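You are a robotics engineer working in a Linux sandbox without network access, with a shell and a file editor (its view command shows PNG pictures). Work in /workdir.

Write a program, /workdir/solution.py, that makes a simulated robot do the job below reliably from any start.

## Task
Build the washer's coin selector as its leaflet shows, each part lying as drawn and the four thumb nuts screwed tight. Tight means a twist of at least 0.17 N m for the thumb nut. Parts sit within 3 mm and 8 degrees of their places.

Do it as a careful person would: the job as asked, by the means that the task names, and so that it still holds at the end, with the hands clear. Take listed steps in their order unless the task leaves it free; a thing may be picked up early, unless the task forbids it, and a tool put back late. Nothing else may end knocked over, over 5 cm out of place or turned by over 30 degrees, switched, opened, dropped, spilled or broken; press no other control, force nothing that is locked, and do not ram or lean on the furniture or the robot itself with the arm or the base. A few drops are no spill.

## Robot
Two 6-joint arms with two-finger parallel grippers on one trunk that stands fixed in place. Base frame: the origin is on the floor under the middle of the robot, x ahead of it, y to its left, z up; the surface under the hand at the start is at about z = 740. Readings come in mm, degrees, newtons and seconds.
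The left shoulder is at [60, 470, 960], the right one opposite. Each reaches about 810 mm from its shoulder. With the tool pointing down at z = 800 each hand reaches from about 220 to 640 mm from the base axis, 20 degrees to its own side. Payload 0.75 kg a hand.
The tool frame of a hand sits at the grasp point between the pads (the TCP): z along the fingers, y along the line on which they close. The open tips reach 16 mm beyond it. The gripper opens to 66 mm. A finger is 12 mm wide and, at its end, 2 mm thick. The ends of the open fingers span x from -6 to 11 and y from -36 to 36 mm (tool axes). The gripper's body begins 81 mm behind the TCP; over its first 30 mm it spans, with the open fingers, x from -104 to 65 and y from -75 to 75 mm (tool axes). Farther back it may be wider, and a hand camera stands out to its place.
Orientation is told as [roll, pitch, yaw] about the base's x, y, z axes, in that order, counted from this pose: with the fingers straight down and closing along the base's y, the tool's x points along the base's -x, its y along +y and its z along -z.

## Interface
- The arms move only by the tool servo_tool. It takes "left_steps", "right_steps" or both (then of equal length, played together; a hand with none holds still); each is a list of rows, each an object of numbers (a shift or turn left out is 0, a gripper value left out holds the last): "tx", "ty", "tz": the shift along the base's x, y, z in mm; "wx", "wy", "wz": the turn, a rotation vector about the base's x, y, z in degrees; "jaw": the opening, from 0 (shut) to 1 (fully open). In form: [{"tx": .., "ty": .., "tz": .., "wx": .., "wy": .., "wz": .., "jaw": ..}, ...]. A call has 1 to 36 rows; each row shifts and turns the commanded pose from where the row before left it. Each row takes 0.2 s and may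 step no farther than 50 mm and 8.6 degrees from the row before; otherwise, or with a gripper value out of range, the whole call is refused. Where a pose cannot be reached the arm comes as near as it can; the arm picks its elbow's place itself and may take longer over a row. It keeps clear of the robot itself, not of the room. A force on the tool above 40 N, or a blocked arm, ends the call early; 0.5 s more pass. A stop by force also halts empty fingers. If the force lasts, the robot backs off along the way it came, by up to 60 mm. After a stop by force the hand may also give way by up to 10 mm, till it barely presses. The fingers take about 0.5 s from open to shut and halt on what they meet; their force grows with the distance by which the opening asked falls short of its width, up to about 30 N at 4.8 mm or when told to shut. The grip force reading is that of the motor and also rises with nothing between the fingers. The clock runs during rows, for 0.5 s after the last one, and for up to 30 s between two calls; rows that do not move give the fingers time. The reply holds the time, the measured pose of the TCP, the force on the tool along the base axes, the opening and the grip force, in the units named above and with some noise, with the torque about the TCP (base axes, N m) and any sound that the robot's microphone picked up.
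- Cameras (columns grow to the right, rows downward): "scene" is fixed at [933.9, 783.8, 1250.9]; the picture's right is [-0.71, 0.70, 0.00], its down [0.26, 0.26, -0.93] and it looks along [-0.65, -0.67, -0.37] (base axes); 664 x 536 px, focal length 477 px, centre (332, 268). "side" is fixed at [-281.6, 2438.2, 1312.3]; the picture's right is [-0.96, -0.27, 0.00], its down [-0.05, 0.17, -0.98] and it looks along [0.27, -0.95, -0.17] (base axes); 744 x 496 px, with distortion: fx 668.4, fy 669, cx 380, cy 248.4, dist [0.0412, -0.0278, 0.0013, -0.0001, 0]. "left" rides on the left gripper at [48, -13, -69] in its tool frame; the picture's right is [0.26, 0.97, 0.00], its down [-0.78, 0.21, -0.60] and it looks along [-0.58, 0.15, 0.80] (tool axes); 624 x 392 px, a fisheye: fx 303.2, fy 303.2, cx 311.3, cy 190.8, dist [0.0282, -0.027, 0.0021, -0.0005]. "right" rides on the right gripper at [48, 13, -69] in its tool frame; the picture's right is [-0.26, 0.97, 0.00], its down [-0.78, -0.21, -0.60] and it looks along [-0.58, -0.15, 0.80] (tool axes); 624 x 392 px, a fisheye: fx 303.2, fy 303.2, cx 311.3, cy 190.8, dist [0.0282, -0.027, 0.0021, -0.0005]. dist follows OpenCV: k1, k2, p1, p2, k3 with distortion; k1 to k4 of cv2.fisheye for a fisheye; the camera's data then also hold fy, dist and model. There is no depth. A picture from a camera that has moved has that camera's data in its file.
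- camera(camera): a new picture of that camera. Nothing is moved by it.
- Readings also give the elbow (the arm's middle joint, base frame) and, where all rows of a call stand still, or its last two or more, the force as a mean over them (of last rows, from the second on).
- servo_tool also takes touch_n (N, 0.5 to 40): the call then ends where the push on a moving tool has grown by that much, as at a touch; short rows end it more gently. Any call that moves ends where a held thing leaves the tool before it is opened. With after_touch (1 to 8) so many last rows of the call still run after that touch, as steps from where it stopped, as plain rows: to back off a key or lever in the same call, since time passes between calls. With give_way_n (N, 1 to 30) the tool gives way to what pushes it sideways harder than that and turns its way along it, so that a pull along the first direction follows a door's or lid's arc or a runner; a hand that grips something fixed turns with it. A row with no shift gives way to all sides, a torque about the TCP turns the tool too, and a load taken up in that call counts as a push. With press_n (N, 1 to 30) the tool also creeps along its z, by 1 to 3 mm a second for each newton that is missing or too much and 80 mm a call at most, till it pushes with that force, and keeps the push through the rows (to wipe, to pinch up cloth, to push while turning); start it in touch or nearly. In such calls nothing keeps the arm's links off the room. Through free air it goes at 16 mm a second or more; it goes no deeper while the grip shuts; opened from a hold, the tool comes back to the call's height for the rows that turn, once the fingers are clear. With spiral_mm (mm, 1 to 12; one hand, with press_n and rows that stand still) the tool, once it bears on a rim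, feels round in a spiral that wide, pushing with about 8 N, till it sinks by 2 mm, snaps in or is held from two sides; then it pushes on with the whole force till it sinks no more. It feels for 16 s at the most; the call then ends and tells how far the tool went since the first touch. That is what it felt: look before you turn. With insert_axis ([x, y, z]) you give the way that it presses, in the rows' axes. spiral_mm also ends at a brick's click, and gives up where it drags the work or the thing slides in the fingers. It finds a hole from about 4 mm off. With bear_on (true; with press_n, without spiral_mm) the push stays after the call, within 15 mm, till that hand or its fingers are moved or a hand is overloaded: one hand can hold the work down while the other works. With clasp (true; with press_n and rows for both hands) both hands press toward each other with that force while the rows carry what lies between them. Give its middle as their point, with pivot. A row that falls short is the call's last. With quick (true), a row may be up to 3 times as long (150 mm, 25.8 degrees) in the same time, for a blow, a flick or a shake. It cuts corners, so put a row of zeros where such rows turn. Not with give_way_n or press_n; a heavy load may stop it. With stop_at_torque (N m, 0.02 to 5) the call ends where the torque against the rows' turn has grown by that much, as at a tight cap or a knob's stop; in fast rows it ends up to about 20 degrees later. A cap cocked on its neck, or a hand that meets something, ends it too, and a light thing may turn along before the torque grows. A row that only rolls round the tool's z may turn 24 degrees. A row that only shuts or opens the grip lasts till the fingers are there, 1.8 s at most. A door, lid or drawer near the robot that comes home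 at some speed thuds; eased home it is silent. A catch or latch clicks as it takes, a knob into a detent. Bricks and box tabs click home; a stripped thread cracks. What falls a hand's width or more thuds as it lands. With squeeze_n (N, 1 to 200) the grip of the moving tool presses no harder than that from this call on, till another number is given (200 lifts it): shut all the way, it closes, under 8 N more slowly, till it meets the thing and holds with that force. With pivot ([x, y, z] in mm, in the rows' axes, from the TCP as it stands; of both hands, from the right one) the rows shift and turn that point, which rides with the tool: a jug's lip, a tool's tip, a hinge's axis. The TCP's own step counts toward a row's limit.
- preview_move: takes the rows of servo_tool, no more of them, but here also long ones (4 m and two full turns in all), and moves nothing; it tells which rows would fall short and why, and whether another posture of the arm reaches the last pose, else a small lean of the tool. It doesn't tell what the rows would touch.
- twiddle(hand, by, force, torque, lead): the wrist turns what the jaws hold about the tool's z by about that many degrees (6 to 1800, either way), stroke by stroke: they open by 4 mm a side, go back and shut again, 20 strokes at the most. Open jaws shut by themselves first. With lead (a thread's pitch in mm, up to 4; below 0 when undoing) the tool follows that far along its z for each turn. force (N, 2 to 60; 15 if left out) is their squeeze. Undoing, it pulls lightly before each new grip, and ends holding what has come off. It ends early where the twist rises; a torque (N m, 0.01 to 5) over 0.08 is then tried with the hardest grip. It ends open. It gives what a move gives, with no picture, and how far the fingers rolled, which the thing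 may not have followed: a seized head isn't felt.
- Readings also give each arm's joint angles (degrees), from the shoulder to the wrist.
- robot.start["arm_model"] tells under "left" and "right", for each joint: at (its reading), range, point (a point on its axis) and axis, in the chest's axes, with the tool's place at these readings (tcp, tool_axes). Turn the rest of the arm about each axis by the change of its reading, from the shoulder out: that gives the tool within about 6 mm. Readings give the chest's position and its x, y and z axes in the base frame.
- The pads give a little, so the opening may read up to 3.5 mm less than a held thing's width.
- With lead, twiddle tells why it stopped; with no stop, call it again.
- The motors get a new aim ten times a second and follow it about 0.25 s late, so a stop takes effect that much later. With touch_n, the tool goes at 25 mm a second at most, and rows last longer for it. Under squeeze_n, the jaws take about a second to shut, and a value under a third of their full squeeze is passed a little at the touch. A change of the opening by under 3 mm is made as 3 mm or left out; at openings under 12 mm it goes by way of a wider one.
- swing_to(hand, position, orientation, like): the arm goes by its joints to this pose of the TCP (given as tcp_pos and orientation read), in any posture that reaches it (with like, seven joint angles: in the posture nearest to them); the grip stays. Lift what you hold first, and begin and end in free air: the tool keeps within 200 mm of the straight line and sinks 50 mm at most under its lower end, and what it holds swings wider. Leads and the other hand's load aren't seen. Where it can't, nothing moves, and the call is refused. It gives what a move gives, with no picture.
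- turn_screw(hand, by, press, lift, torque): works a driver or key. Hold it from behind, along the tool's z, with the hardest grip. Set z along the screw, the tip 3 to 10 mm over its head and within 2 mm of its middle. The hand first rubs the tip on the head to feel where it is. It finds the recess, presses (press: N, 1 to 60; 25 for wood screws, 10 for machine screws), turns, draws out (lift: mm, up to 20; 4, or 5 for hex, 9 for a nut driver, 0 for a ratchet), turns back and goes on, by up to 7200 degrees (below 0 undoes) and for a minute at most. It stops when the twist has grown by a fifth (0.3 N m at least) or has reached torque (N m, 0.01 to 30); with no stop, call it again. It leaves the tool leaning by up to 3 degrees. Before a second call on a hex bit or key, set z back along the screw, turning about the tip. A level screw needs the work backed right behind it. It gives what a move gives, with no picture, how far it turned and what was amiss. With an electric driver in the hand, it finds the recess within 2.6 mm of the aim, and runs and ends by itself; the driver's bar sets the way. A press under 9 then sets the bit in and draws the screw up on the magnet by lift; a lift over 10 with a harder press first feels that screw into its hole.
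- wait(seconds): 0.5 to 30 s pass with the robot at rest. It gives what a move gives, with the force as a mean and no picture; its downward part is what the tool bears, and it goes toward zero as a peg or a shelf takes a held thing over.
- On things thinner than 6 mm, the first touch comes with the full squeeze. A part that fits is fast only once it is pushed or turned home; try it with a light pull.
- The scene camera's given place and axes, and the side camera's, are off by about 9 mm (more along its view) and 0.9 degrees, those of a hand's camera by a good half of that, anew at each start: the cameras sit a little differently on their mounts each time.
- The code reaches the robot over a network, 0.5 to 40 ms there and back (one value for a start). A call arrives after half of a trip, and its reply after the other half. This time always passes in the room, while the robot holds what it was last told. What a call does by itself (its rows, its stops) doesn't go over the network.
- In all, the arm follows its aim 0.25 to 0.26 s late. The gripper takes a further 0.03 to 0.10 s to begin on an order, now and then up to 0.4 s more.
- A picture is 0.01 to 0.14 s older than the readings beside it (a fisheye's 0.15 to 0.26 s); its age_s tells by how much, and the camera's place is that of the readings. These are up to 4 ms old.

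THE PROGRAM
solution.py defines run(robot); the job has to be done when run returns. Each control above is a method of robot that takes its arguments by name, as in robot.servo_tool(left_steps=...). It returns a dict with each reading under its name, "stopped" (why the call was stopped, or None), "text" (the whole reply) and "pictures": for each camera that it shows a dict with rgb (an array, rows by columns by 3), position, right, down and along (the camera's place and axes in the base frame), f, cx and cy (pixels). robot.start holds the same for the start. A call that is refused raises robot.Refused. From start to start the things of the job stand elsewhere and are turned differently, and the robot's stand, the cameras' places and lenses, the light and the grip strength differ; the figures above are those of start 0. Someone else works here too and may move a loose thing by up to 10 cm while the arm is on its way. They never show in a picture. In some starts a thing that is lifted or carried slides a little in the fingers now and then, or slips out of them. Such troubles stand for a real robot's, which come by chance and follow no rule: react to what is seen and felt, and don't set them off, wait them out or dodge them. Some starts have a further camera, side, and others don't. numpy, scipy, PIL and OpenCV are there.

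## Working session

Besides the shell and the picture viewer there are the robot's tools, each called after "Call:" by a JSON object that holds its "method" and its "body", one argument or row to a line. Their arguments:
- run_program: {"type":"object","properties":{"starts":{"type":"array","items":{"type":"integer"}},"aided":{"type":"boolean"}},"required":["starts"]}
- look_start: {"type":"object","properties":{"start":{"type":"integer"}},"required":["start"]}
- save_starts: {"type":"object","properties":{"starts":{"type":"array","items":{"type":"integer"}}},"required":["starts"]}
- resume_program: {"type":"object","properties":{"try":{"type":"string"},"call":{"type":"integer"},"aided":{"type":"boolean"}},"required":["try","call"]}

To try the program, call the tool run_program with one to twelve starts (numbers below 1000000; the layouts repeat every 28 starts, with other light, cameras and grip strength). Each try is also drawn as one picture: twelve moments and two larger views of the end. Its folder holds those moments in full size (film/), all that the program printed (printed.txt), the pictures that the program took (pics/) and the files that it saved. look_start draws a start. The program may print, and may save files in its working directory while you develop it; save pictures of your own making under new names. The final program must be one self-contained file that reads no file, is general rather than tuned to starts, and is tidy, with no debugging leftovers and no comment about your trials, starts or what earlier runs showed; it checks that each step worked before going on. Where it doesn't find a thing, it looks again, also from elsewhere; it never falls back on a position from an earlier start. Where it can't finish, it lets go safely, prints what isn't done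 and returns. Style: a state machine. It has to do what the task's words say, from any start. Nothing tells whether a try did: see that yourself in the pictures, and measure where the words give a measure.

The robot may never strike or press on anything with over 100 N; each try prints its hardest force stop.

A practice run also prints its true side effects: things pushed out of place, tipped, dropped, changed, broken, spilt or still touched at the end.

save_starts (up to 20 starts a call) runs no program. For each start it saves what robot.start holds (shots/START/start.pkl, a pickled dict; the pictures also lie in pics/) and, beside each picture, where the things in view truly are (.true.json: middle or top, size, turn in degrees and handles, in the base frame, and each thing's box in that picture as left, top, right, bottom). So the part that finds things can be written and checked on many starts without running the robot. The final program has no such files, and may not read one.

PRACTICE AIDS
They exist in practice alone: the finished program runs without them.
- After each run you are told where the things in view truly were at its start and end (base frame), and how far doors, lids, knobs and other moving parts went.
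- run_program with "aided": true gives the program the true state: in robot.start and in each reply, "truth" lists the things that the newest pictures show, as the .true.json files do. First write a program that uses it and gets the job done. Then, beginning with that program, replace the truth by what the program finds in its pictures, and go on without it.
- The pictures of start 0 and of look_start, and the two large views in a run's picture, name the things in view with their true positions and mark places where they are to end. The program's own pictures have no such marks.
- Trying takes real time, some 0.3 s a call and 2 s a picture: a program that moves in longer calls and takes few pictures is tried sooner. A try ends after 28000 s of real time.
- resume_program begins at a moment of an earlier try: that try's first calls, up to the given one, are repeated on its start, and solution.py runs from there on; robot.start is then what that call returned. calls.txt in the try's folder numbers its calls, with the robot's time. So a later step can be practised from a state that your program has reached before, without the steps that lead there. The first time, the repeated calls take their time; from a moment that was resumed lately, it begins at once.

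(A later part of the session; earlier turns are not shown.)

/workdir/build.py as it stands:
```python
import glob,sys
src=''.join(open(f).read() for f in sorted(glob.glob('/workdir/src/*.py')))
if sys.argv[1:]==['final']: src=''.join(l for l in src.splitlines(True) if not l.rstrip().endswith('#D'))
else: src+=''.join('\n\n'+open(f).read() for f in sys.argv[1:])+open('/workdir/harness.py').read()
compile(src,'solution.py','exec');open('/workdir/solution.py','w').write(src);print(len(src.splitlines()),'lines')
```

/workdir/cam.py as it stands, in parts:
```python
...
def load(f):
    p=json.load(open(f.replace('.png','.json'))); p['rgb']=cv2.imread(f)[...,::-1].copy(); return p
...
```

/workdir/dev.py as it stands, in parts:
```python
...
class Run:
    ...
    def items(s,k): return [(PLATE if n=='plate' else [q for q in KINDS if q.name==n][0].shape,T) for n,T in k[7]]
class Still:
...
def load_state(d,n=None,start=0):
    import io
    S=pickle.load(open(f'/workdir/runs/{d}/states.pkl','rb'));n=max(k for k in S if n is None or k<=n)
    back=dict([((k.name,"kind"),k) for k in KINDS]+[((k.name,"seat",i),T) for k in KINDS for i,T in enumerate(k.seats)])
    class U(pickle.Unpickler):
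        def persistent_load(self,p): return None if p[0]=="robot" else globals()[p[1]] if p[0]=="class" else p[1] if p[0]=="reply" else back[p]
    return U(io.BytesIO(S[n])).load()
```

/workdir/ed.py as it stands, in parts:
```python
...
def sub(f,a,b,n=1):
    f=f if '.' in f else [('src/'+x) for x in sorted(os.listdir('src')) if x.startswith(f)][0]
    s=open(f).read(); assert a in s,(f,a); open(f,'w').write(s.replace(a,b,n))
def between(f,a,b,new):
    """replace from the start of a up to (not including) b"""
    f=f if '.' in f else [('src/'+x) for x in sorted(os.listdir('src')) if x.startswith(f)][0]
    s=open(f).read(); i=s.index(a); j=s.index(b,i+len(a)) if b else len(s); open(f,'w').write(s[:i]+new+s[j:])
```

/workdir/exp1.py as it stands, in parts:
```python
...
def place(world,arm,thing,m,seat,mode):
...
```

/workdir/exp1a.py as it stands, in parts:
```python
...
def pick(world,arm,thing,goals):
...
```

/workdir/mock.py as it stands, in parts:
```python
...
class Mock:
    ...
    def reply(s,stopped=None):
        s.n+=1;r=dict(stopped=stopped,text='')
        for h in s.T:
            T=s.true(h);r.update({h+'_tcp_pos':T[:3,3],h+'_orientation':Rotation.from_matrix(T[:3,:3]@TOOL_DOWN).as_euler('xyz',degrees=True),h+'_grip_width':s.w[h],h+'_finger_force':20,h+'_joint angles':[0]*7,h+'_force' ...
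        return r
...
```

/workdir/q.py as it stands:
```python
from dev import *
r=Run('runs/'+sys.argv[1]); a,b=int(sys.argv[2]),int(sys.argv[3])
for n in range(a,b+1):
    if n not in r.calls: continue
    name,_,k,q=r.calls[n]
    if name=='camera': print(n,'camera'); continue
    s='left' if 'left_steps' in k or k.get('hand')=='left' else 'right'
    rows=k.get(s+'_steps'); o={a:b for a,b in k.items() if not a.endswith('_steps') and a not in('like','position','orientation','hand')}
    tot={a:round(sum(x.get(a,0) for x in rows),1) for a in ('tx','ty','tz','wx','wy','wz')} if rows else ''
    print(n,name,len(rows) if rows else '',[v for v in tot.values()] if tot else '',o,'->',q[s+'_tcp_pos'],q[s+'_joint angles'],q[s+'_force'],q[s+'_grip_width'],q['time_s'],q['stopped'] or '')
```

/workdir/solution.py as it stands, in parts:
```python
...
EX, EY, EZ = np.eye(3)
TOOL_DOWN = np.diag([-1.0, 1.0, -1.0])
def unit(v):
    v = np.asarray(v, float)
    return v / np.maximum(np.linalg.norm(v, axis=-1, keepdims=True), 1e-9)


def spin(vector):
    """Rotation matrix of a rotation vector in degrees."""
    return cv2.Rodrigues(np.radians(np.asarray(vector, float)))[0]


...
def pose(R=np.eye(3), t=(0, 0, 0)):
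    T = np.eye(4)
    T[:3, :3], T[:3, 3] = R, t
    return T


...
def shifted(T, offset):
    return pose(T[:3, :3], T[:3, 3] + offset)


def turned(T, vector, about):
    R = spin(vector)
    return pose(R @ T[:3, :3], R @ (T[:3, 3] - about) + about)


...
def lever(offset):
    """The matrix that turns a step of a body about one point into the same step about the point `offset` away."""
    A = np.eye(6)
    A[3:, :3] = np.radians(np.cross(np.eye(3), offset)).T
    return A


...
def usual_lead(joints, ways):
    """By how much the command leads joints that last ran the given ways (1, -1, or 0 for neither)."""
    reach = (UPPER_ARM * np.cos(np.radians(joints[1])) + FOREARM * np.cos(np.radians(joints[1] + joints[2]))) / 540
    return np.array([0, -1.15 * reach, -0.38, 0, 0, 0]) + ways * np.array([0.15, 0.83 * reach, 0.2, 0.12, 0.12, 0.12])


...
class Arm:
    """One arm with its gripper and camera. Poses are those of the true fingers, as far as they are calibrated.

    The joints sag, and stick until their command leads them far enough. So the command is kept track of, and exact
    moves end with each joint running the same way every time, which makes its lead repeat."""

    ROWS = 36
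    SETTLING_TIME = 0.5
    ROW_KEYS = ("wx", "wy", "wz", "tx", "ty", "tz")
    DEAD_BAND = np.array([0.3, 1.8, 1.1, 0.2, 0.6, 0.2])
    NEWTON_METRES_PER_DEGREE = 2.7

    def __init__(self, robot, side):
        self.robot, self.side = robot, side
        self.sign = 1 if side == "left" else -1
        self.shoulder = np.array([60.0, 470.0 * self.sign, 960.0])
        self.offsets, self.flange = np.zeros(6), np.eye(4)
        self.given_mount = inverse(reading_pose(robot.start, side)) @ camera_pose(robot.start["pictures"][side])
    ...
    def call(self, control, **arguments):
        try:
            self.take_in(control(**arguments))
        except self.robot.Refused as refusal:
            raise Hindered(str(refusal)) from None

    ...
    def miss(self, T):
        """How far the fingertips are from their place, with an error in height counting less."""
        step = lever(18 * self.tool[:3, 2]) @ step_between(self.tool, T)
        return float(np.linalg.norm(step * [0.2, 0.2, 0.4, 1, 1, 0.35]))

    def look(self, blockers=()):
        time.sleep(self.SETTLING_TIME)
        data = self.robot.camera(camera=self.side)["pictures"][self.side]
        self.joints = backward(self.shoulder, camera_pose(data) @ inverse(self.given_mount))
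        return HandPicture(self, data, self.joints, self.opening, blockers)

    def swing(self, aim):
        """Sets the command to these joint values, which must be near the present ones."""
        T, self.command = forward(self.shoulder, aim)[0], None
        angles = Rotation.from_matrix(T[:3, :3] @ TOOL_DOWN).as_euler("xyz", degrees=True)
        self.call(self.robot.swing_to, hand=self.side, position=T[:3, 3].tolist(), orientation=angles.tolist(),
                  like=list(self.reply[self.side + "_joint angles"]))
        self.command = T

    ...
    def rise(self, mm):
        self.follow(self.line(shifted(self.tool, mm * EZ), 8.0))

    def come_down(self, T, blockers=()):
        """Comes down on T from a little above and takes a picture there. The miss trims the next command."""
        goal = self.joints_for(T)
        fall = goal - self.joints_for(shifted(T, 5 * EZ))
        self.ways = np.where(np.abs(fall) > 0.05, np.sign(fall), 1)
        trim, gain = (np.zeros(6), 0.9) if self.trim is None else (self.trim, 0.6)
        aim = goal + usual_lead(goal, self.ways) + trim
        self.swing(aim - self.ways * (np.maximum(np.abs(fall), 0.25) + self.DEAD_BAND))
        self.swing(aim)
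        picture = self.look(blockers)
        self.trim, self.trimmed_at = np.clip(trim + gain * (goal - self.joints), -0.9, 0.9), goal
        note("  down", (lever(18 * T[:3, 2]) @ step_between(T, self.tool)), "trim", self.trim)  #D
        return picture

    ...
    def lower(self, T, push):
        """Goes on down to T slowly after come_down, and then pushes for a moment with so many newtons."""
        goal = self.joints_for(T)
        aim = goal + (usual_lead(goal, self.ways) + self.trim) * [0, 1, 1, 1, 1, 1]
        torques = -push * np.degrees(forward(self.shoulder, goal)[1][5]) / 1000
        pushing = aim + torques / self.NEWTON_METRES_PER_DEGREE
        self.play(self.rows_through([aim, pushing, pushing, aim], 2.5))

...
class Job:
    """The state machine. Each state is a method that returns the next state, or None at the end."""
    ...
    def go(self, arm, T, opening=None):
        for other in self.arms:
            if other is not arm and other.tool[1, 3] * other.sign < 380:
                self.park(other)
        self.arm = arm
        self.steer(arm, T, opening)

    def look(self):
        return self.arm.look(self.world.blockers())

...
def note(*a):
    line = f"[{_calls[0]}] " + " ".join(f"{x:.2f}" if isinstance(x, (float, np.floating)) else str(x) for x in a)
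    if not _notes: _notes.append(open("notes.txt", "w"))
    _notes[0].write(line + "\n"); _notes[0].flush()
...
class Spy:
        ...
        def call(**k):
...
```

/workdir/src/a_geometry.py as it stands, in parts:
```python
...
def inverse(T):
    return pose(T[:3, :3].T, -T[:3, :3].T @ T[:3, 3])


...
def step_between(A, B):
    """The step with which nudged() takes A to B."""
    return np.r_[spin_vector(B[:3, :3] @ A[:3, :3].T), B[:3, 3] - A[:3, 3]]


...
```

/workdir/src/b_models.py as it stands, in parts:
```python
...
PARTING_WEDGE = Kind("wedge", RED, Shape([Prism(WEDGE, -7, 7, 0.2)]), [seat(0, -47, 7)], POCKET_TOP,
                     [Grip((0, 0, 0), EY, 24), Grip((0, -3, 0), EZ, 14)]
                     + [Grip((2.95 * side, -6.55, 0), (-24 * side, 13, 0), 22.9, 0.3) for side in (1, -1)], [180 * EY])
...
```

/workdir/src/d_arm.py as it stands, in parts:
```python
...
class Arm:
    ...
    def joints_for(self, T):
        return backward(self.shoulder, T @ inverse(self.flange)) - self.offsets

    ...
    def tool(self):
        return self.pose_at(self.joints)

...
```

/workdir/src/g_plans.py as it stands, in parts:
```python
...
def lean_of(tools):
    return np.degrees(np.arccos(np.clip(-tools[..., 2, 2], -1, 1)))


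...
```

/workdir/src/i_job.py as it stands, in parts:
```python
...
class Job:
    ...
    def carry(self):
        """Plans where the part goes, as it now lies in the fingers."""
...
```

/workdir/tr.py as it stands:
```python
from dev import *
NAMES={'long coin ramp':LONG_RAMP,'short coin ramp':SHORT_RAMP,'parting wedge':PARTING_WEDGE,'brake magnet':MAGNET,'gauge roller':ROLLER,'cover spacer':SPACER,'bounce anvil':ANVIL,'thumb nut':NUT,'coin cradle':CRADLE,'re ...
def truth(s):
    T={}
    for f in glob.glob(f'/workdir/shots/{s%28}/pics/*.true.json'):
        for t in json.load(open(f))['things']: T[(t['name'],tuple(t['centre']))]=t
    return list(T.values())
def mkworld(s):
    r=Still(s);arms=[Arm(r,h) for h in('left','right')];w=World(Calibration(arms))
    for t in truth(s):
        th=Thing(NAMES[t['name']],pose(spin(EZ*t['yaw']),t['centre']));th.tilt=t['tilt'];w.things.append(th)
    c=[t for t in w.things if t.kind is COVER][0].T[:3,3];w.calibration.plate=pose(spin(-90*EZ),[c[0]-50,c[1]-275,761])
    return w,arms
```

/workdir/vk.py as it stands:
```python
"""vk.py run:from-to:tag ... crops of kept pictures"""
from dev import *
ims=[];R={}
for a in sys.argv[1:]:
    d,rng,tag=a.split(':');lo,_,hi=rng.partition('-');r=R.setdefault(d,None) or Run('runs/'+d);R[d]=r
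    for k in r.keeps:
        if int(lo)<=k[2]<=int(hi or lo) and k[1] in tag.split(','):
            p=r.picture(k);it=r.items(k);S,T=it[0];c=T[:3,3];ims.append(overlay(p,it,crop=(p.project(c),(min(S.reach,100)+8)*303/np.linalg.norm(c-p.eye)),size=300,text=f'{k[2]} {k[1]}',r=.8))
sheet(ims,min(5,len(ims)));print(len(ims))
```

```bash
cd /workdir && cat > t27.py <<'E'
from dev import *
R=pickle.load(open('downs.pkl','rb'))
for a in sys.argv[1:]:
  run,lo,hi=a.split(':')
  for r in R:
    if r['run']==run and int(lo)<=r['n']<=int(hi): print(r['n'],'sh: j0 %.2f a1 %.2f j1 %.2f a2 %.2f j2 %.2f j %.2f'%tuple(r[k][1] for k in('j0','a1','j1','a2','j2','j')),'| el: %.2f a1 %.2f %.2f a2 %.2f %.2f %.2f'%tuple(r[k][2] for k in('j0','a1','j1','a2','j2','j')),'| wr: %.2f a1 %.2f %.2f a2 %.2f %.2f %.2f'%tuple(r[k][4] for k in('j0','a1','j1','a2','j2','j')),'t %.1f'%r['t'])
E
python3 t27.py 030_start4:1174:1190 030_start12:247:300
```

```text
1176 sh: j0 -22.02 a1 -20.64 j1 -20.12 a2 -18.54 j2 -18.02 j -17.91 | el: 33.79 a1 24.83 25.78 a2 26.31 26.32 26.24 | wr: 59.56 a1 66.40 66.37 a2 65.13 65.45 65.59 t 0.7
1179 sh: j0 -17.91 a1 -20.43 j1 -18.08 a2 -18.34 j2 -18.12 j -17.95 | el: 26.24 a1 24.17 24.93 a2 25.67 26.48 26.40 | wr: 65.59 a1 66.76 66.83 a2 65.49 65.08 65.53 t 0.8
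1182 sh: j0 -17.95 a1 -21.73 j1 -19.16 a2 -19.61 j2 -19.19 j -19.14 | el: 26.40 a1 26.72 26.97 a2 28.17 29.23 29.23 | wr: 65.53 a1 64.48 64.63 a2 63.22 62.63 62.79 t 0.8
1185 sh: j0 -19.14 a1 -21.68 j1 -19.14 a2 -19.57 j2 -18.78 j -18.92 | el: 29.23 a1 26.27 26.92 a2 27.72 27.08 27.48 | wr: 62.79 a1 64.99 65.06 a2 63.74 64.50 64.35 t 0.8
1188 sh: j0 -18.92 a1 -21.64 j1 -18.96 a2 -19.53 j2 -19.08 j -18.99 | el: 27.48 a1 26.50 27.19 a2 27.95 28.71 28.76 | wr: 64.35 a1 64.82 64.97 a2 63.56 63.40 63.45 t 0.8
249 sh: j0 -16.32 a1 -17.33 j1 -16.31 a2 -15.00 j2 -14.74 j -14.49 | el: 34.11 a1 33.60 34.10 a2 32.25 33.40 32.94 | wr: 39.34 a1 40.03 40.38 a2 38.99 39.29 39.54 t 0.8
252 sh: j0 -14.49 a1 -16.57 j1 -14.54 a2 -14.25 j2 -13.97 j -13.71 | el: 32.94 a1 31.16 32.03 a2 29.81 31.16 30.62 | wr: 39.54 a1 42.12 42.05 a2 41.08 41.19 41.51 t 0.8
255 sh: j0 -13.71 a1 -18.03 j1 -15.50 a2 -15.70 j2 -15.43 j -15.14 | el: 30.62 a1 35.07 35.01 a2 33.72 34.99 34.43 | wr: 41.51 a1 37.61 38.01 a2 36.58 36.49 36.87 t 0.7
258 sh: j0 -15.14 a1 -17.85 j1 -15.45 a2 -15.53 j2 -15.29 j -14.97 | el: 34.43 a1 34.26 34.86 a2 32.91 34.28 33.57 | wr: 36.87 a1 38.83 38.55 a2 37.78 37.88 38.35 t 0.8
261 sh: j0 -14.97 a1 -18.48 j1 -15.96 a2 -16.14 j2 -15.60 j -15.48 | el: 33.57 a1 36.11 36.27 a2 34.76 35.38 35.09 | wr: 38.35 a1 36.25 36.22 a2 35.21 35.68 35.67 t 0.8
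269 sh: j0 -14.82 a1 -17.85 j1 -15.37 a2 -15.52 j2 -14.88 j -14.69 | el: 33.44 a1 34.47 34.55 a2 33.12 33.73 33.37 | wr: 37.99 a1 38.64 38.49 a2 37.60 38.25 38.47 t 0.8
272 sh: j0 -14.69 a1 -18.42 j1 -15.97 a2 -16.08 j2 -15.51 j -15.40 | el: 33.37 a1 36.11 36.28 a2 34.76 35.39 35.09 | wr: 38.47 a1 36.78 36.83 a2 35.76 36.27 36.59 t 0.8
275 sh: j0 -15.40 a1 -17.31 j1 -15.42 a2 -14.99 j2 -14.61 j -14.44 | el: 35.09 a1 32.75 33.74 a2 31.40 32.67 32.25 | wr: 36.59 a1 40.62 40.51 a2 39.58 39.56 39.89 t 0.8
278 sh: j0 -14.44 a1 -18.11 j1 -15.56 a2 -15.78 j2 -15.39 j -15.33 | el: 32.25 a1 35.02 35.00 a2 33.67 34.69 34.48 | wr: 39.89 a1 37.86 38.01 a2 36.82 37.15 37.45 t 0.8
286 sh: j0 -13.99 a1 -17.22 j1 -14.83 a2 -14.89 j2 -14.37 j -14.19 | el: 31.81 a1 32.66 32.97 a2 31.31 32.05 31.67 | wr: 39.87 a1 40.47 40.33 a2 39.43 40.05 40.26 t 0.8
289 sh: j0 -14.19 a1 -18.46 j1 -15.80 a2 -16.12 j2 -15.74 j -15.56 | el: 31.67 a1 36.10 35.84 a2 34.75 35.78 35.47 | wr: 40.26 a1 36.41 36.90 a2 35.38 35.76 35.87 t 0.7
292 sh: j0 -15.56 a1 -17.46 j1 -15.61 a2 -15.14 j2 -14.57 j -14.43 | el: 35.47 a1 33.40 34.67 a2 32.05 32.78 32.40 | wr: 35.87 a1 39.57 39.17 a2 38.53 39.15 38.96 t 0.8
295 sh: j0 -14.43 a1 -18.49 j1 -15.70 a2 -16.16 j2 -15.57 j -15.51 | el: 32.40 a1 36.03 35.56 a2 34.68 35.33 35.12 | wr: 38.96 a1 36.68 37.29 a2 35.64 36.34 36.49 t 0.8
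```

```bash
cd /workdir
python3 q.py 030_start17 434 460 | cut -c1-200; python3 q.py 030_start21 263 290 | cut -c1-220; sed -n '/^\[2[6-9][0-9]\]/p' runs/030_start21/notes.txt | grep -E "plan|seen|near|>>" | cut -c1-330
```

```text
434 camera
435 servo_tool 4 [-0.9, 7.3, -17.5, 0.1, -0.5, 0.1] {} -> [645.8, -78.2, 782.9] [31.0, 66.3, 0.0, 40.3, 16.0, 37.7, 158.8] [-17.1, -11.6, 4.5] 34.0 645.8 
436 swing_to   {} -> [643.4, -82.9, 773.0] [30.8, 66.4, 0.0, 41.5, 16.1, 37.3, 158.8] [20.9, 12.7, -7.0] 34.0 646.6 
437 swing_to   {} -> [646.4, -78.1, 774.9] [31.0, 67.3, 0.0, 39.9, 16.5, 37.0, 158.5] [-19.3, -9.8, 3.7] 34.0 647.3 
438 camera
439 swing_to   {} -> [650.1, -80.8, 780.1] [31.2, 68.0, 0.0, 36.8, 12.1, 39.9, 161.9] [-19.3, -11.8, 4.9] 34.0 648.7 
440 swing_to   {} -> [649.9, -72.4, 783.7] [31.8, 68.6, 0.0, 35.3, 12.2, 39.8, 161.9] [3.2, 2.3, -1.3] 34.0 649.8 stopped (right hand): the force on the tool passed its limit at 40 N (the readings are
441 camera
442 servo_tool 1 [0, 0, 0, 0, 0, 0] {} -> [650.0, -72.4, 784.0] [31.8, 68.6, 0.0, 35.3, 12.2, 39.8, 161.9] [-8.1, -5.5, 0.5] 34.0 651.1 
443 servo_tool 8 [2.6, 5.0, 80.7, 1.4, -2.3, 0.2] {} -> [653.3, -70.7, 845.5] [31.8, 63.4, 0.0, 34.4, 10.8, 44.6, 163.5] [14.6, 9.2, -5.2] 66.0 653.4 
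444 servo_tool 6 [-4.4, -9.6, -45.0, 0.3, 0.9, -0.4] {} -> [650.6, -75.4, 830.6] [31.4, 60.9, 0.0, 43.0, 14.0, 36.9, 160.2] [1.6, 1.5, 3.2] 50.0 658.7 
445 camera
446 servo_tool 7 [3.2, -0.1, -18.0, 0.6, -0.0, -0.1] {} -> [652.5, -76.3, 811.4] [31.2, 63.1, 0.0, 42.5, 15.1, 35.1, 159.3] [-0.6, 0.3, 4.2] 34.0 661.2 
447 swing_to   {} -> [648.8, -79.8, 792.2] [31.0, 64.5, 0.0, 42.7, 15.6, 35.4, 158.7] [-10.7, -5.5, 3.7] 34.0 661.9 
448 swing_to   {} -> [645.0, -76.7, 771.4] [31.5, 66.7, 0.0, 42.0, 15.5, 34.5, 159.1] [-16.9, -10.0, 6.3] 34.0 662.7 
449 camera
450 swing_to   {} -> [649.3, -81.3, 777.6] [31.1, 66.7, 0.0, 40.5, 14.1, 36.2, 159.9] [-19.6, -10.8, 4.6] 34.0 664.0 
451 swing_to   {} -> [648.9, -80.1, 762.6] [31.2, 68.9, 0.0, 39.0, 14.1, 36.0, 159.6] [-16.3, -10.0, 7.4] 34.0 664.8 
452 camera
453 swing_to   {} -> [647.7, -80.8, 762.6] [31.2, 68.7, 0.0, 39.2, 14.1, 36.4, 160.6] [12.7, 7.4, -5.7] 34.0 666.0 
454 swing_to   {} -> [648.4, -75.6, 766.6] [31.5, 68.9, 0.0, 38.3, 14.2, 36.3, 160.3] [-23.4, -14.4, 9.0] 34.0 666.8 
455 camera
456 swing_to   {} -> [646.1, -82.2, 765.3] [31.0, 68.9, 0.0, 37.8, 14.1, 39.1, 160.3] [-11.4, -5.8, -0.5] 34.0 668.1 
457 swing_to   {} -> [649.3, -74.5, 775.1] [31.4, 68.8, 0.0, 36.6, 14.4, 38.5, 159.9] [10.5, 6.1, -0.2] 34.0 669.3 stopped (right hand): the force on the tool passed its limit at 40 N (the readings ar
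458 camera
459 servo_tool 1 [0, 0, 0, 0, 0, 0] {} -> [649.2, -74.5, 774.9] [31.4, 68.8, 0.0, 36.7, 14.4, 38.5, 159.9] [10.3, 5.4, -0.6] 34.0 670.6 
460 servo_tool 8 [1.7, 3.6, 73.8, 1.1, -1.9, 0.5] {} -> [652.2, -72.5, 834.3] [31.4, 63.6, 0.0, 36.1, 13.3, 43.0, 161.1] [24.1, 14.3, -4.5] 66.0 672.9 
263 camera
264 servo_tool 26 [155.1, -36.3, -36.4, 39.2, 49.7, -160.9] {} -> [625.6, -192.2, 816.4] [23.3, 58.0, 0.0, 43.7, 10.2, 64.1, 153.2] [3.6, 1.7, 4.0] 49.9 385.2 
265 camera
266 servo_tool 4 [10.0, 2.8, -18.1, -1.5, 3.6, 0.7] {} -> [636.2, -186.9, 815.4] [23.2, 67.2, 0.0, 25.4, 9.8, 75.3, 154.9] [10.4, 4.5, 0.5] 33.9 387.3 stopped in row 4 (right hand): the force on the tool passed its limit
267 swing_to   {} -> [636.4, -186.9, 815.4] [23.2, 67.2, 0.0, 25.4, 9.8, 75.2, 154.9] [11.3, 4.8, -0.5] 33.9 388.0 
268 servo_tool 1 [0, 0, 0, 0, 0, 0] {} -> [635.4, -187.4, 813.3] [23.2, 67.2, 0.0, 25.7, 9.8, 75.3, 154.9] [17.0, 8.0, -0.3] 39.7 388.7 
269 servo_tool 5 [-2.9, -1.6, 13.6, -0.5, 1.0, 0.1] {} -> [641.4, -185.4, 870.9] [23.2, 65.0, 0.0, 19.5, 9.5, 80.7, 155.8] [6.5, 2.2, 1.7] 39.7 390.6 stopped in row 5 (right hand): the force on the tool passed its limit 
270 swing_to   {} -> [642.5, -184.6, 887.3] [23.2, 64.1, 0.0, 18.4, 9.5, 81.6, 155.8] [-23.7, -9.1, 4.2] 39.7 391.3 
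271 servo_tool 1 [0, 0, 0, 0, 0, 0] {} -> [640.3, -185.8, 863.3] [23.2, 65.4, 0.0, 20.1, 9.5, 80.3, 155.6] [17.4, 7.0, -1.6] 45.8 392.0 
272 servo_tool 5 [-3.2, -1.5, 28.1, 0.0, -0.5, 0.4] {} -> [636.6, -187.4, 883.7] [23.2, 67.6, 0.0, 11.7, 9.3, 87.1, 156.4] [3.1, 1.2, -6.0] 45.8 393.5 
273 servo_tool 10 [-5.2, -4.9, -93.4, 2.4, 0.9, -1.1] {} -> [633.4, -191.8, 818.6] [22.3, 58.4, 0.0, 43.1, 13.0, 62.6, 151.6] [4.1, 1.5, 3.5] 49.9 396.5 
274 camera
275 servo_tool 4 [1.9, 1.4, -16.8, 0.3, 0.3, -0.0] {} -> [632.7, -190.9, 795.6] [22.3, 61.1, 0.0, 42.3, 13.4, 61.7, 151.4] [-21.2, -8.3, 2.2] 33.9 398.3 
276 swing_to   {} -> [634.9, -191.4, 798.2] [22.2, 61.1, 0.0, 41.8, 13.4, 61.7, 151.5] [-3.5, -1.0, -5.1] 33.9 399.1 
277 swing_to   {} -> [633.2, -190.0, 789.7] [22.4, 61.7, 0.0, 42.2, 13.5, 61.0, 151.1] [4.0, 0.6, 4.1] 33.9 399.8 
278 camera
279 swing_to   {} -> [641.5, -190.4, 803.8] [21.8, 64.8, 0.0, 33.2, 13.5, 67.9, 152.6] [-23.9, -8.8, 2.1] 33.9 401.3 
280 swing_to   {} -> [633.7, -188.5, 776.8] [22.3, 67.2, 0.0, 33.2, 13.4, 67.4, 152.6] [4.3, 1.8, 2.8] 33.9 402.1 
281 camera
282 swing_to   {} -> [647.9, -189.2, 824.5] [21.3, 67.1, 0.0, 24.9, 14.6, 73.4, 152.8] [7.9, 2.6, 1.8] 33.9 404.0 stopped (right hand): the force on the tool passed its limit at 40 N (the readings are from after the stop
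283 swing_to   {} -> [643.5, -184.7, 809.9] [21.7, 67.4, 0.0, 27.0, 15.3, 71.7, 152.3] [-15.8, -6.4, -0.2] 33.9 405.2 stopped (right hand): the force on the tool passed its limit at 40 N (the readings are from after the 
284 camera
285 servo_tool 1 [0, 0, 0, 0, 0, 0] {} -> [643.6, -184.6, 810.3] [21.7, 67.4, 0.0, 27.0, 15.3, 71.7, 152.3] [-14.5, -5.7, 0.5] 33.9 406.5 
286 servo_tool 9 [10.7, -4.3, 72.1, 0.9, -2.7, 0.2] {} -> [656.6, -186.1, 898.9] [21.1, 66.5, 0.0, 12.8, 14.7, 81.3, 154.1] [-4.2, -2.0, 9.0] 33.9 408.4 
287 servo_tool 24 [-9.9, 6.2, -37.4, -49.8, -47.6, 135.5] {} -> [663.2, -183.6, 923.4] [21.3, 64.5, 0.0, 12.8, 14.2, 79.6, 146.8] [5.5, 1.7, -4.7] 49.9 413.2 
288 camera
289 servo_tool 35 [3.2, 2.9, -9.0, -13.8, -7.1, -5.5] {} -> [667.5, -185.6, 939.1] [21.7, 59.2, 0.0, 20.7, 12.0, 74.3, 172.7] [20.4, 7.5, -0.3] 33.9 415.3 
290 swing_to   {} -> [642.9, -186.5, 788.9] [27.0, 55.5, 0.0, 56.7, -4.9, 41.3, 14.3] [20.7, 11.5, -6.0] 33.9 418.1 
[263]   plan magnet right cost 2.90 seat leans 14.01 13.32 width 16 [ 620.36 -186.53  756.54]
[265]   seen 0.61 [-1.58  3.79  0.14  8.41  1.95  0.  ]
[266]    >> servo_tool stopped in row 4 (right hand): the force on the tool passed its limit at 40 N (the readings are from after the stop); the commanded pose is now the measured one
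[269]    >> servo_tool stopped in row 5 (right hand): the force on the tool passed its limit at 40 N (the readings are from after the stop); the commanded pose is now the measured one
[272]   plan magnet right cost 3.58 seat leans 17.00 19.81 width 16 [ 628.77 -184.58  756.55]
[274]   seen 0.64 [ 0.1   0.72 -0.01  0.45  0.05  0.47]
[278]   near 0.53 0.27 [-1.36  2.93 -2.05  0.32  0.23  0.5 ]
[281]   near 0.38 0.30 [ 1.19  1.59 -0.04  2.06  1.63  0.5 ]
[282]    >> swing_to stopped (right hand): the force on the tool passed its limit at 40 N (the readings are from after the stop); the commanded pose is now the measured one
[283]    >> swing_to stopped (right hand): the force on the tool passed its limit at 40 N (the readings are from after the stop); the commanded pose is now the measured one
[284]   near 0.68 0.60 [-0.54 -2.54  0.38 -0.   -1.02 -0.71]
[286]    >> servo_tool right hand out of reach, approached as far as the arm can: row 7 (row 7: joint 2 at its end (1 is at the shoulder); short by 7.0 mm and 0.0 degrees)
[286]   plan magnet right cost 11.82 relay leans 16.08 13.32 width 16 [ 631.61 -182.66  758.02]
[287]    >> servo_tool right hand out of reach, approached as far as the arm can: row 3 (row 3: the arm is stretched; short by 3.0 mm and 7.0 degrees)
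[288]   seen 0.71 [ -0.15  -9.67  -0.02   1.73   0.31 -10.98]
[289]    >> servo_tool right hand out of reach, approached as far as the arm can: row 4 (row 4: joint 6 at its end (1 is at the shoulder); short by 5.0 mm and 5.0 degrees)
[292]   near 0.51 0.31 [ 0.18 -1.48  0.48 -4.57 -2.33 -0.79]
[295]   near 0.88 0.79 [ 0.31 -1.42 -1.02 -1.92  0.31 -0.11]
[298]   near 0.89 0.77 [-0.08 -0.17  0.46 -0.36 -0.53  0.  ]
```

```bash
cd /workdir && python3 - <<'E'
from dev import *
for d in sorted(glob.glob('runs/030_*')+glob.glob('runs/028_*')):
    job,_=load_state(d[5:],480); r=Run(d)
    out=[]
    for a in job.arms:
        q=[(c[3][a.side+'_joint angles'][1],n) for n,c in r.calls.items() if c[0]!='camera']
        out.append(f"{a.side[0]} off {a.offsets[1]:.2f} max q2 {max(q)}")
    print(d[5:],out)
print(Still(0).start['arm_model']['right'])
E
python3 q.py 030_start12 436 450 | cut -c1-200;  sed -n '/^\[4[3-5][0-9]\]/p' runs/030_start12/notes.txt | grep -E "plan|seen|near|>>|down|grip" | cut -c1-200; grep "found wedge" runs/030_start12/notes.txt; python3 vk.py 030_start12:436-452:seen,near
```

```text
028_start10 ['l off -0.13 max q2 (65.2, 426)', 'r off -0.39 max q2 (63.5, 142)']
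028_start16 ['l off -0.01 max q2 (68.5, 644)', 'r off -0.31 max q2 (68.0, 262)']
028_start19 ['l off 0.71 max q2 (64.5, 474)', 'r off 0.53 max q2 (60.6, 306)']
028_start27 ['l off -0.26 max q2 (70.7, 1206)', 'r off -0.03 max q2 (70.2, 751)']
028_start5 ['l off -0.45 max q2 (66.6, 334)', 'r off -0.15 max q2 (65.5, 125)']
028_start6 ['l off 0.05 max q2 (68.0, 612)', 'r off 0.10 max q2 (70.4, 358)']
030_start1 ['l off 0.20 max q2 (66.3, 413)', 'r off 0.17 max q2 (65.1, 337)']
030_start12 ['l off 0.08 max q2 (69.5, 447)', 'r off -0.32 max q2 (65.6, 391)']
030_start14 ['l off 0.21 max q2 (63.4, 79)', 'r off -0.29 max q2 (61.9, 197)']
030_start17 ['l off -0.12 max q2 (63.7, 81)', 'r off 0.31 max q2 (68.9, 456)']
030_start2 ['l off -0.15 max q2 (61.9, 216)', 'r off -0.26 max q2 (66.4, 306)']
030_start21 ['l off 0.17 max q2 (68.3, 1271)', 'r off 0.27 max q2 (69.0, 153)']
030_start24 ['l off 0.04 max q2 (65.2, 80)', 'r off -0.49 max q2 (60.9, 212)']
030_start4 ['l off 0.20 max q2 (71.2, 559)', 'r off 0.89 max q2 (64.5, 136)']
{'at': [50.27, 6.81, 0.0, 80.88, 0.03, 93.19, 50.04], 'range': [[-175.0, 175.0], [-104.0, 70.0], [0.0, 0.0], [2.0, 178.0], [-175.0, 175.0], [-105.0, 126.0], [-175.0, 175.0]], 'point': [[60.0, -470.0, -48.1], [60.0, -470.0, 0.0], [60.0, -470.0, 0.0], [120.5, -397.2, 290.8], [248.3, -243.5, 298.8], [312.1, -166.6, 302.9], [311.0, -167.8, 198.1]], 'axis': [[0.0, 0.0, 1.0], [-0.7691, 0.6391, 0.0], [0.0, 0.0, 0.0], [-0.7691, 0.6391, 0.0], [0.6386, 0.7685, 0.0402], [-0.7691, 0.6391, 0.0006], [-0.0104, -0.0116, -0.9999]], 'slides': [False, False, False, False, False, False, False], 'tcp': [310.1, -168.9, 103.1], 'tool_axes': [[-0.9999, -0.0033, 0.0097], [-0.0034, 0.9999, -0.0115], [-0.0096, -0.0116, -0.9999]]}
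436 camera
437 servo_tool 11 [121.8, -9.4, -54.5, -18.0, -12.8, 35.4] {} -> [631.2, 58.0, 798.7] [38.9, 62.8, 0.0, 45.5, -19.9, 34.0, 48.3] [-2.9, 3.0, 4.5] 57.0 610.3 
438 camera
439 servo_tool 2 [-0.5, -6.7, -4.4, 0.2, 1.0, 0.2] {} -> [630.9, 55.0, 790.4] [39.2, 65.1, 0.0, 41.8, -18.9, 36.6, 47.7] [-16.7, 15.2, 3.7] 41.1 611.8 
440 swing_to   {} -> [627.2, 53.5, 789.4] [39.5, 65.1, 0.0, 41.7, -18.8, 37.7, 47.7] [-8.8, 7.9, -0.6] 41.1 612.5 
441 swing_to   {} -> [630.5, 53.8, 782.1] [39.3, 66.2, 0.0, 41.1, -19.2, 36.3, 48.3] [-17.0, 14.5, 4.8] 41.1 613.3 
442 camera
443 swing_to   {} -> [629.7, 45.6, 782.6] [39.8, 67.2, 0.0, 39.3, -19.1, 36.5, 48.9] [-14.4, 11.9, 4.5] 41.1 614.6 
444 swing_to   {} -> [630.3, 47.8, 764.3] [39.7, 69.3, 0.0, 38.6, -19.9, 35.5, 49.9] [-15.9, 14.4, 5.6] 41.1 615.3 
445 camera
446 servo_tool 1 [0, 0, 0, 0, 0, 0] {'squeeze_n': 200.0} -> [632.4, 47.1, 766.4] [39.6, 69.5, 0.0, 37.9, -19.9, 35.4, 49.8] [-14.4, 12.7, 5.0] 0.0 617.0 
447 servo_tool 1 [0, 0, 0, 0, 0, 0] {} -> [632.2, 48.0, 766.1] [39.6, 69.5, 0.0, 37.9, -20.1, 35.7, 49.8] [-4.9, 4.6, 0.4] 40.7 618.8 
448 servo_tool 8 [1.0, 7.9, 55.0, -0.2, -0.7, 0.0] {} -> [633.0, 56.8, 800.7] [38.9, 64.1, 0.0, 42.0, -18.4, 37.2, 47.4] [19.6, -17.2, -7.6] 65.5 621.1 
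449 servo_tool 32 [-8.5, 6.1, -27.9, 101.3, -43.8, -128.9] {} -> [628.0, 60.5, 798.0] [37.9, 61.9, 0.0, 46.7, -13.5, 33.8, -126.3] [2.7, -1.8, 3.8] 56.6 629.4 
450 camera
[436]   plan wedge left cost 23.08 relay leans 41.39 37.48 width 22.90 [635.01  39.56 750.74]
[438]   seen 0.85 [ 0.37  1.01  0.56  1.32 -0.83  1.44]
[442]   down [ 0.29  0.38  0.13 -1.25  1.01 -5.37] trim [ 0.02 -0.39  0.03 -0.09 -0.11  0.17]
[442]   near 0.87 0.78 [-0.53  0.19  0.29 -0.18 -0.24  0.45]
[445]   down [ 0.15  0.04  0.05 -0.86 -0.01 -0.  ] trim [ 0.08 -0.31 -0.11 -0.23 -0.16  0.32]
[445]   near 0.83 0.75 [-0.05 -0.14 -0.72 -0.26  0.1   0.12]
[446]   grip 0.00 of 22.90 19.20 [-0.18 -0.24 -0.11  1.03 -0.52  2.28]
[448]   plan wedge left cost 27.63 relay leans 39.62 45.57 width 22.90 [635.9   38.58 752.74]
[450]   seen 0.08 [ 51.31  24.35 110.31  -3.98   9.82  -2.95]
[456] ! no plan wedge [689.67  30.83 747.06] 0.08
[71]   found wedge 0.75 [635.01  39.56 750.74] tilt 24.32
[456]   found wedge 0.74 [689.67  30.83 747.06] tilt 0.08
[460]   found wedge 0.79 [689.76  30.68 747.43] tilt 0.20
[464]   found wedge 0.77 [690.28  30.12 747.06] tilt 0.20
[468]   found wedge 0.78 [689.71  30.91 747.45] tilt 0.17
[472]   found wedge 0.80 [690.64  29.67 747.02] tilt 0.13
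[476]   found wedge 0.78 [689.74  30.76 747.29] tilt 0.09
4
```

View /workdir/pics/m1.png

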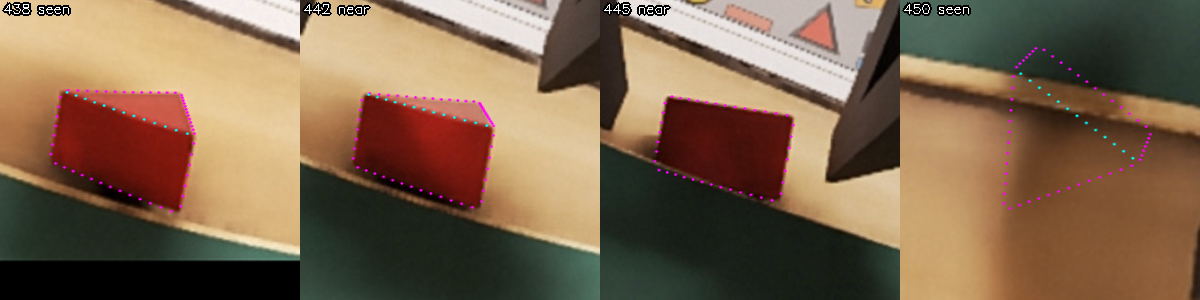

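```bash
cd /workdir && cat t8.py; python3 - <<'E'
from dev import *
job,st=load_state('030_start12',438);print(st)
m=job.move;T=job.thing.T;tool=m.pick.tool
print('planned error',step_between(T@m.hold.tool,tool),'lean',lean_of(tool),'y',tool[:3,1],'z',tool[:3,2], 'wedge up',T[:3,2])
print(carry(inverse(tool)@T,PARTING_WEDGE.shape.corners))
print(m.pick.cost,m.place.cost,m.hold.cost,job.arm.joints_for(tool))
E
```

```text
from tr import *
from multiprocessing import Pool
LEAF={0:(-138,215,-6.8),1:(38,239,6.8),2:(-25,242,-3),4:(-5,248,-6),9:(-48,258,-6),14:(-96,220,-5),18:(-7,237,-7),22:(-46,255,-1)}
def allrests(k): return [t[:3,:3]@r for r in rests_of(k) for t in k.twins]
def full(s):
    w,arms=mkworld(s);c=[t for t in w.things if t.kind is COVER][0].T[:3,3];w.calibration.plate=pose(spin(-90*EZ),[c[0]-55,c[1]-275,761]);w.mat=w.plate@pose(t=(0,-35,-10))
    u,v,a=LEAF.get(s,(-40,262,0));w.leaflet=w.mat@pose(spin(a*EZ)@spin(60*EX),(u,v,-7))
    for th in w.things:
        if th.tilt>60:
            out=w.outward(th.T[:3,3]);c=[]
            for up in allrests(th.kind):
                if abs(up[2])>.3 or abs(resting_height(th.kind,aligning(up,EZ),TABLE)-th.T[2,3])>1.6: continue
                for y in range(0,360,2):
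                    R=spin(EZ*y)@aligning(up,EZ)
                    c.append(((0 if th.kind.is_round else abs(wrap(heading(R[:,0])-heading(th.T[:,0]))))+(1 if th.kind.is_round else .05)*angle(R[:,2],out),R))
            th.T=pose(min(c,key=lambda c:c[0])[1],th.T[:3,3])
        elif th.tilt>3: th.T=pose(spin(np.cross(EZ,w.outward(th.T[:3,3]))*th.tilt)@th.T[:3,:3],th.T[:3,3])
    return w,arms
def job(s):
    w,arms=full(s);out=[];t0=time.time()
    for th in w.things:
        if KINDS.index(th.kind)>2 and gets_hemmed_in(w,arms,th):
            m=plan_relay(w,arms,th);out.append(f"ASIDE {th.kind.name} {th.T[:2,3]} {m and round(m.cost)}")
            if m: P=m.place.tool@inverse(m.hold.tool);th.T=settled(th.kind,P,MAT)
    for k in KINDS:
        things=w.loose(k);things.sort(key=lambda t:-t.T[1,3]);seats=sorted(k.seats,key=lambda T:T[0,3])
        for th,seat in zip(things,seats):
            line=[]
            for n in range(4):
                m=plan_move(w,arms,th,seat,5.*(1+n))
                if not m: line.append('NONE');break
                line.append(f"{m.arm.side[0]}{m.cost:.0f}({lean_of(m.pick.tool):.0f},{lean_of(m.place.tool):.0f},w{m.hold.grip.width})")
                if m.to_seat: break
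                P=m.place.tool@inverse(m.hold.tool);ups=[EZ,-EZ,unit(P[2,:3]*[1,1,0])] if k.is_round else allrests(k)
                up=max(ups,key=lambda u:u@P[2,:3]);R=aligning(P[:3,:3]@up,EZ)@P[:3,:3];th.T=pose(R,[*P[:2,3],resting_height(k,R,MAT)])
                line[-1]+=f">{P[:2,3].round().astype(int)}s{angle(up,P[2,:3]):.0f}T{angle(R[:,2],EZ):.0f}"
            if len(line)>2 or not m or m.cost>12 or float(line[0][1:line[0].index("(")])>14: out.append(k.name+' '+' '.join(line))
            th.seat=seat
    return f'{s} ({time.time()-t0:.0f}s): '+' | '.join(out)
if __name__=='__main__':
    with Pool(2) as P: print('\n'.join(P.map(job,[int(a) for a in sys.argv[1:]] or range(28))))
grasp
planned error [-0.14  0.05 -8.    0.39  0.79 -0.  ] lean 40.317823427120715 y [ 0.12  0.97 -0.2 ] z [ 0.6  -0.23 -0.76] wedge up [0.38 0.19 0.91]
[[  4.48 -10.07  31.29]
 [ 13.02  11.    18.68]
 [ 18.   -13.55   7.84]
 [ -7.6   -9.4   24.24]
 [  0.95  11.67  11.63]
 [  5.92 -12.88   0.78]]
8.677282250484811 12.60253785665098 1.8 [-39.63  -8.89  26.42  20.04  35.64 -49.41]
```

```bash
cd /workdir && rm -rf src_bak3 && cp -r src src_bak3 && cat ed.py && python3 - <<'E'
from ed import *
between('d','    def come_down(self, T, blockers=()):','        aim = goal + (usual_lead(goal, self.ways) + self.trim) * [0, 1, 1, 1, 1, 1]','''    def goal_for(self, T):
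        """The joints for an exact move to T. Close to the last one, the elbow keeps its bend and the tool tips a little
        instead, since a nearly straight elbow has to travel far for a small change."""
        goal, axis, tips = self.joints_for(T), unit(np.cross(EZ, T[:3, 3] - self.shoulder)), carry(T, self.TIPS)
        tip = 0.1 * (self.trimmed_at[2] - goal[2]) / (self.joints_for(turned(T, 0.1 * axis, tips))[2] - goal[2] + 1e-9)
        return self.joints_for(turned(T, tip * axis, tips)) if self.trim is not None and abs(tip) < 2.5 else goal

    def come_down(self, T, blockers=()):
        """Comes down on T from a little above and takes a picture there. The miss trims the next command."""
        goal = self.goal_for(T)
        fall = (self.joints_for(T) - self.joints_for(shifted(T, 5 * EZ))) * [1, 1, 0, 1, 1, 1]
        self.ways = np.where(fall < -0.05, -1, 1)
        trim, gain = (np.zeros(6), 0.9) if self.trim is None else (self.trim, 0.6)
        aim = goal + usual_lead(goal, self.ways) + trim
        self.swing(aim - self.ways * (np.maximum(np.abs(fall), 0.25) + self.DEAD_BAND))
        time.sleep(self.SETTLING_TIME)
        self.swing(aim)
        picture = self.look(blockers)
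        if not self.reply["stopped"]:
            trim = np.clip(trim + gain * (goal - self.joints), -0.9, 0.9)
        self.trim, self.trimmed_at = trim, goal
        note("  down", (lever(18 * T[:3, 2]) @ step_between(T, self.tool)), "trim", self.trim)  #D
        return picture

    def dip(self, T):
        """Goes on down to T after come_down, just as exactly."""
        goal = self.goal_for(T)
        self.swing(goal + usual_lead(goal, self.ways) + self.trim)

    def lower(self, T, push):
        """Goes on down to T slowly after come_down, and then pushes for a moment with so many newtons."""
        goal = self.goal_for(T)
''')
sub('d','''    DEAD_BAND = np.array([0.3, 1.8, 1.1, 0.2, 0.6, 0.2])''','''    TIPS = 18 * EZ
    DEAD_BAND = np.array([0.3, 2.2, 1.1, 0.2, 0.6, 0.2])''')
sub('d','''lever(18 * self.tool[:3, 2]) @ step_between(self.tool, T)
        return float(np.linalg.norm(step * [0.2, 0.2, 0.4, 1, 1, 0.35]))''','''lever(self.tool[:3, :3] @ self.TIPS) @ step_between(self.tool, T)
        return float(np.linalg.norm(step * [0.08, 0.08, 0.4, 1, 1, 0.35]))''')
sub('d','''        self.call(self.robot.swing_to, hand=self.side, position=T[:3, 3].tolist(), orientation=angles.tolist(),
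                  like=list(self.reply[self.side + "_joint angles"]))
        self.command = T''','''        self.call(self.robot.swing_to, hand=self.side, position=T[:3, 3].tolist(), orientation=angles.tolist(),
                  like=list(self.reply[self.side + "_joint angles"]))
        self.command = None if self.reply["stopped"] else T''')
E
cat > exp7.py <<'E'
LIMIT=520
def old_come_down(self, T):
    goal = self.joints_for(T)
    fall = goal - self.joints_for(shifted(T, 5 * EZ))
    self.ways = np.where(np.abs(fall) > 0.05, np.sign(fall), 1)
    trim, gain = (np.zeros(6), 0.9) if self.trim is None else (self.trim, 0.6)
    aim = goal + usual_lead(goal, self.ways) + trim
    self.swing(aim - self.ways * (np.maximum(np.abs(fall), 0.25) + np.array([0.3, 1.8, 1.1, 0.2, 0.6, 0.2])))
    self.swing(aim)
    self.look()
    self.trim, self.trimmed_at = np.clip(trim + gain * (goal - self.joints), -0.9, 0.9), goal
def old_dip(self,T):
    goal = self.joints_for(T); self.swing(goal + usual_lead(goal, self.ways) + self.trim)
def run(robot):
    job=Job(robot); arm=job.arms[0]; rnd=np.random.default_rng(1)
    for r,lean,z,turn in ((655,20,815,0),(690,35,795,180),(600,15,800,60),(480,0,795,0)):
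        P=arm.shoulder*[1,1,0]+spin(-35*EZ)@[r,0,z]
        T0=pose(spin(-35*EZ)@spin(-EY*lean)@spin(EZ*turn*.9)@TOOL_DOWN,P)
        note('posture',r,lean,arm.joints_for(T0))
        for mode in ('old','new'):
            job.go(arm,shifted(T0,12*EZ)); arm.trim=None
            for i in range(10):
                T=shifted(turned(T0,rnd.normal(size=3)*[.7,.7,.1],carry(T0,[0,0,18])),rnd.normal(size=3)*.2)
                (old_come_down if mode=='old' else Arm.come_down)(arm,T)
                e=lever(18*T[:3,2])@step_between(T,arm.tool)
                note('E',mode,r,i,e)
                if i>=3:
                    D=shifted(T,-7*EZ);(old_dip if mode=='old' else Arm.dip)(arm,D);arm.look()
                    note('D',mode,r,i,lever(18*T[:3,2])@step_between(D,arm.tool)-e)
                    if i%2: arm.rise(8)
E
python3 build.py exp7.py && tail -3 solution.py | cut -c1-100
```

```text
import os;os.chdir('/workdir')
def sub(f,a,b,n=1):
    f=f if '.' in f else [('src/'+x) for x in sorted(os.listdir('src')) if x.startswith(f)][0]
    s=open(f).read(); assert a in s,(f,a); open(f,'w').write(s.replace(a,b,n))
def between(f,a,b,new):
    """replace from the start of a up to (not including) b"""
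    f=f if '.' in f else [('src/'+x) for x in sorted(os.listdir('src')) if x.startswith(f)][0]
    s=open(f).read(); i=s.index(a); j=s.index(b,i+len(a)) if b else len(s); open(f,'w').write(s[:i]+new+s[j:])
2492 lines
        note(traceback.format_exc()); print(traceback.format_exc()[-700:])
    finally:
        pickle.dump(_log, open("log.pkl", "wb")); pickle.dump(_states, open("states.pkl", "wb")); im
```

Call:
{"method": "run_program", "body": {
  "starts": [0,5]
}}

```text
start 0: the program ran to its end; ended at 332 s after 395 calls; force stops 0; side effects: none; picture: runs/031_start0/film.png
truly, at the start (base frame, mm): long coin ramp middle [622.0, -208.0, 757.0], turned -151.0 degrees; short coin ramp middle [527.0, -339.0, 758.0], turned 58.0 degrees; parting wedge middle [331.0, -47.0, 758.0], turned 175.0 degrees; brake magnet middle [311.0, -103.0, 758.0], turned 92.0 degrees; gauge roller middle [374.0, -380.0, 758.0], turned -147.0 degrees; bounce anvil middle [355.0, -417.0, 758.0], turned 120.0 degrees; coin cradle middle [389.0, 5.0, 758.0], turned -87.0 degrees; return lever middle [559.0, -452.0, 758.0], turned -147.0 degrees; counting switch middle [468.0, -230.0, 758.0], turned 111.0 degrees; selector cover middle [540.0, 225.0, 776.0], turned -90.0 degrees; cover spacer middle [387.0, -83.0, 759.0], turned -69.0 degrees; cover spacer middle [293.0, -31.0, 759.0], turned -106.0 degrees; cover spacer middle [420.0, 240.0, 759.0], turned -90.0 degrees; cover spacer middle [481.0, 357.0, 759.0], turned 135.0 degrees; thumb nut middle [315.0, 103.0, 757.0], turned -174.0 degrees; thumb nut middle [348.0, -119.0, 757.0], turned -95.0 degrees
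truly, at the end (base frame, mm): long coin ramp middle [622.0, -208.0, 757.0], turned -151.0 degrees; short coin ramp middle [527.0, -339.0, 758.0], turned 58.0 degrees; parting wedge middle [331.0, -47.0, 758.0], turned 175.0 degrees; brake magnet middle [311.0, -103.0, 758.0], turned 92.0 degrees; gauge roller middle [374.0, -380.0, 758.0], turned -147.0 degrees; bounce anvil middle [355.0, -417.0, 758.0], turned 120.0 degrees; coin cradle middle [389.0, 5.0, 758.0], turned -87.0 degrees; return lever middle [559.0, -452.0, 758.0], turned -147.0 degrees; counting switch middle [468.0, -230.0, 758.0], turned 111.0 degrees; selector cover middle [540.0, 225.0, 776.0], turned -90.0 degrees; cover spacer middle [387.0, -83.0, 759.0], turned -69.0 degrees; cover spacer middle [293.0, -31.0, 759.0], turned -106.0 degrees; cover spacer middle [420.0, 240.0, 759.0], turned -90.0 degrees; cover spacer middle [481.0, 357.0, 759.0], turned 135.0 degrees; thumb nut middle [315.0, 103.0, 757.0], turned -174.0 degrees; thumb nut middle [348.0, -119.0, 757.0], turned -95.0 degrees
MB 136 calls 395 real 473 cpu 4

start 5: the program ran to its end; ended at 326 s after 395 calls; force stops 0; side effects: none; picture: runs/031_start5/film.png
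truly, at the start (base frame, mm): long coin ramp middle [369.0, -147.0, 758.0], turned -145.0 degrees; short coin ramp middle [396.0, -284.0, 758.0], turned 169.0 degrees; parting wedge middle [313.0, 111.0, 758.0], turned 136.0 degrees; brake magnet middle [546.0, -80.0, 758.0], turned -85.0 degrees; gauge roller middle [598.0, -251.0, 758.0], turned -14.0 degrees; bounce anvil middle [569.0, -372.0, 758.0], turned -16.0 degrees; coin cradle middle [634.0, -136.0, 747.0], turned -96.0 degrees; return lever middle [613.0, -328.0, 758.0], turned 96.0 degrees; counting switch middle [472.0, -203.0, 758.0], turned -118.0 degrees; selector cover middle [540.0, 325.0, 776.0], turned -90.0 degrees; cover spacer middle [299.0, -20.0, 759.0], turned -136.0 degrees; cover spacer middle [342.0, 52.0, 759.0], turned 156.0 degrees; cover spacer middle [311.0, 320.0, 759.0], turned 139.0 degrees; cover spacer middle [390.0, 397.0, 759.0], turned -113.0 degrees; thumb nut middle [383.0, 84.0, 757.0], turned 161.0 degrees; thumb nut middle [385.0, 152.0, 757.0], turned 37.0 degrees
truly, at the end (base frame, mm): long coin ramp middle [369.0, -147.0, 758.0], turned -145.0 degrees; short coin ramp middle [396.0, -284.0, 758.0], turned 169.0 degrees; parting wedge middle [313.0, 111.0, 758.0], turned 136.0 degrees; brake magnet middle [546.0, -80.0, 758.0], turned -85.0 degrees; gauge roller middle [598.0, -251.0, 758.0], turned -14.0 degrees; bounce anvil middle [569.0, -372.0, 758.0], turned -16.0 degrees; coin cradle middle [634.0, -136.0, 747.0], turned -96.0 degrees; return lever middle [613.0, -328.0, 758.0], turned 96.0 degrees; counting switch middle [472.0, -203.0, 758.0], turned -118.0 degrees; selector cover middle [540.0, 325.0, 776.0], turned -90.0 degrees; cover spacer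 middle [299.0, -20.0, 759.0], turned -136.0 degrees; cover spacer middle [342.0, 52.0, 759.0], turned 156.0 degrees; cover spacer middle [311.0, 320.0, 759.0], turned 139.0 degrees; cover spacer middle [390.0, 397.0, 759.0], turned -113.0 degrees; thumb nut middle [383.0, 84.0, 757.0], turned 161.0 degrees; thumb nut middle [385.0, 152.0, 757.0], turned 37.0 degrees
MB 132 calls 395 real 434 cpu 4
```

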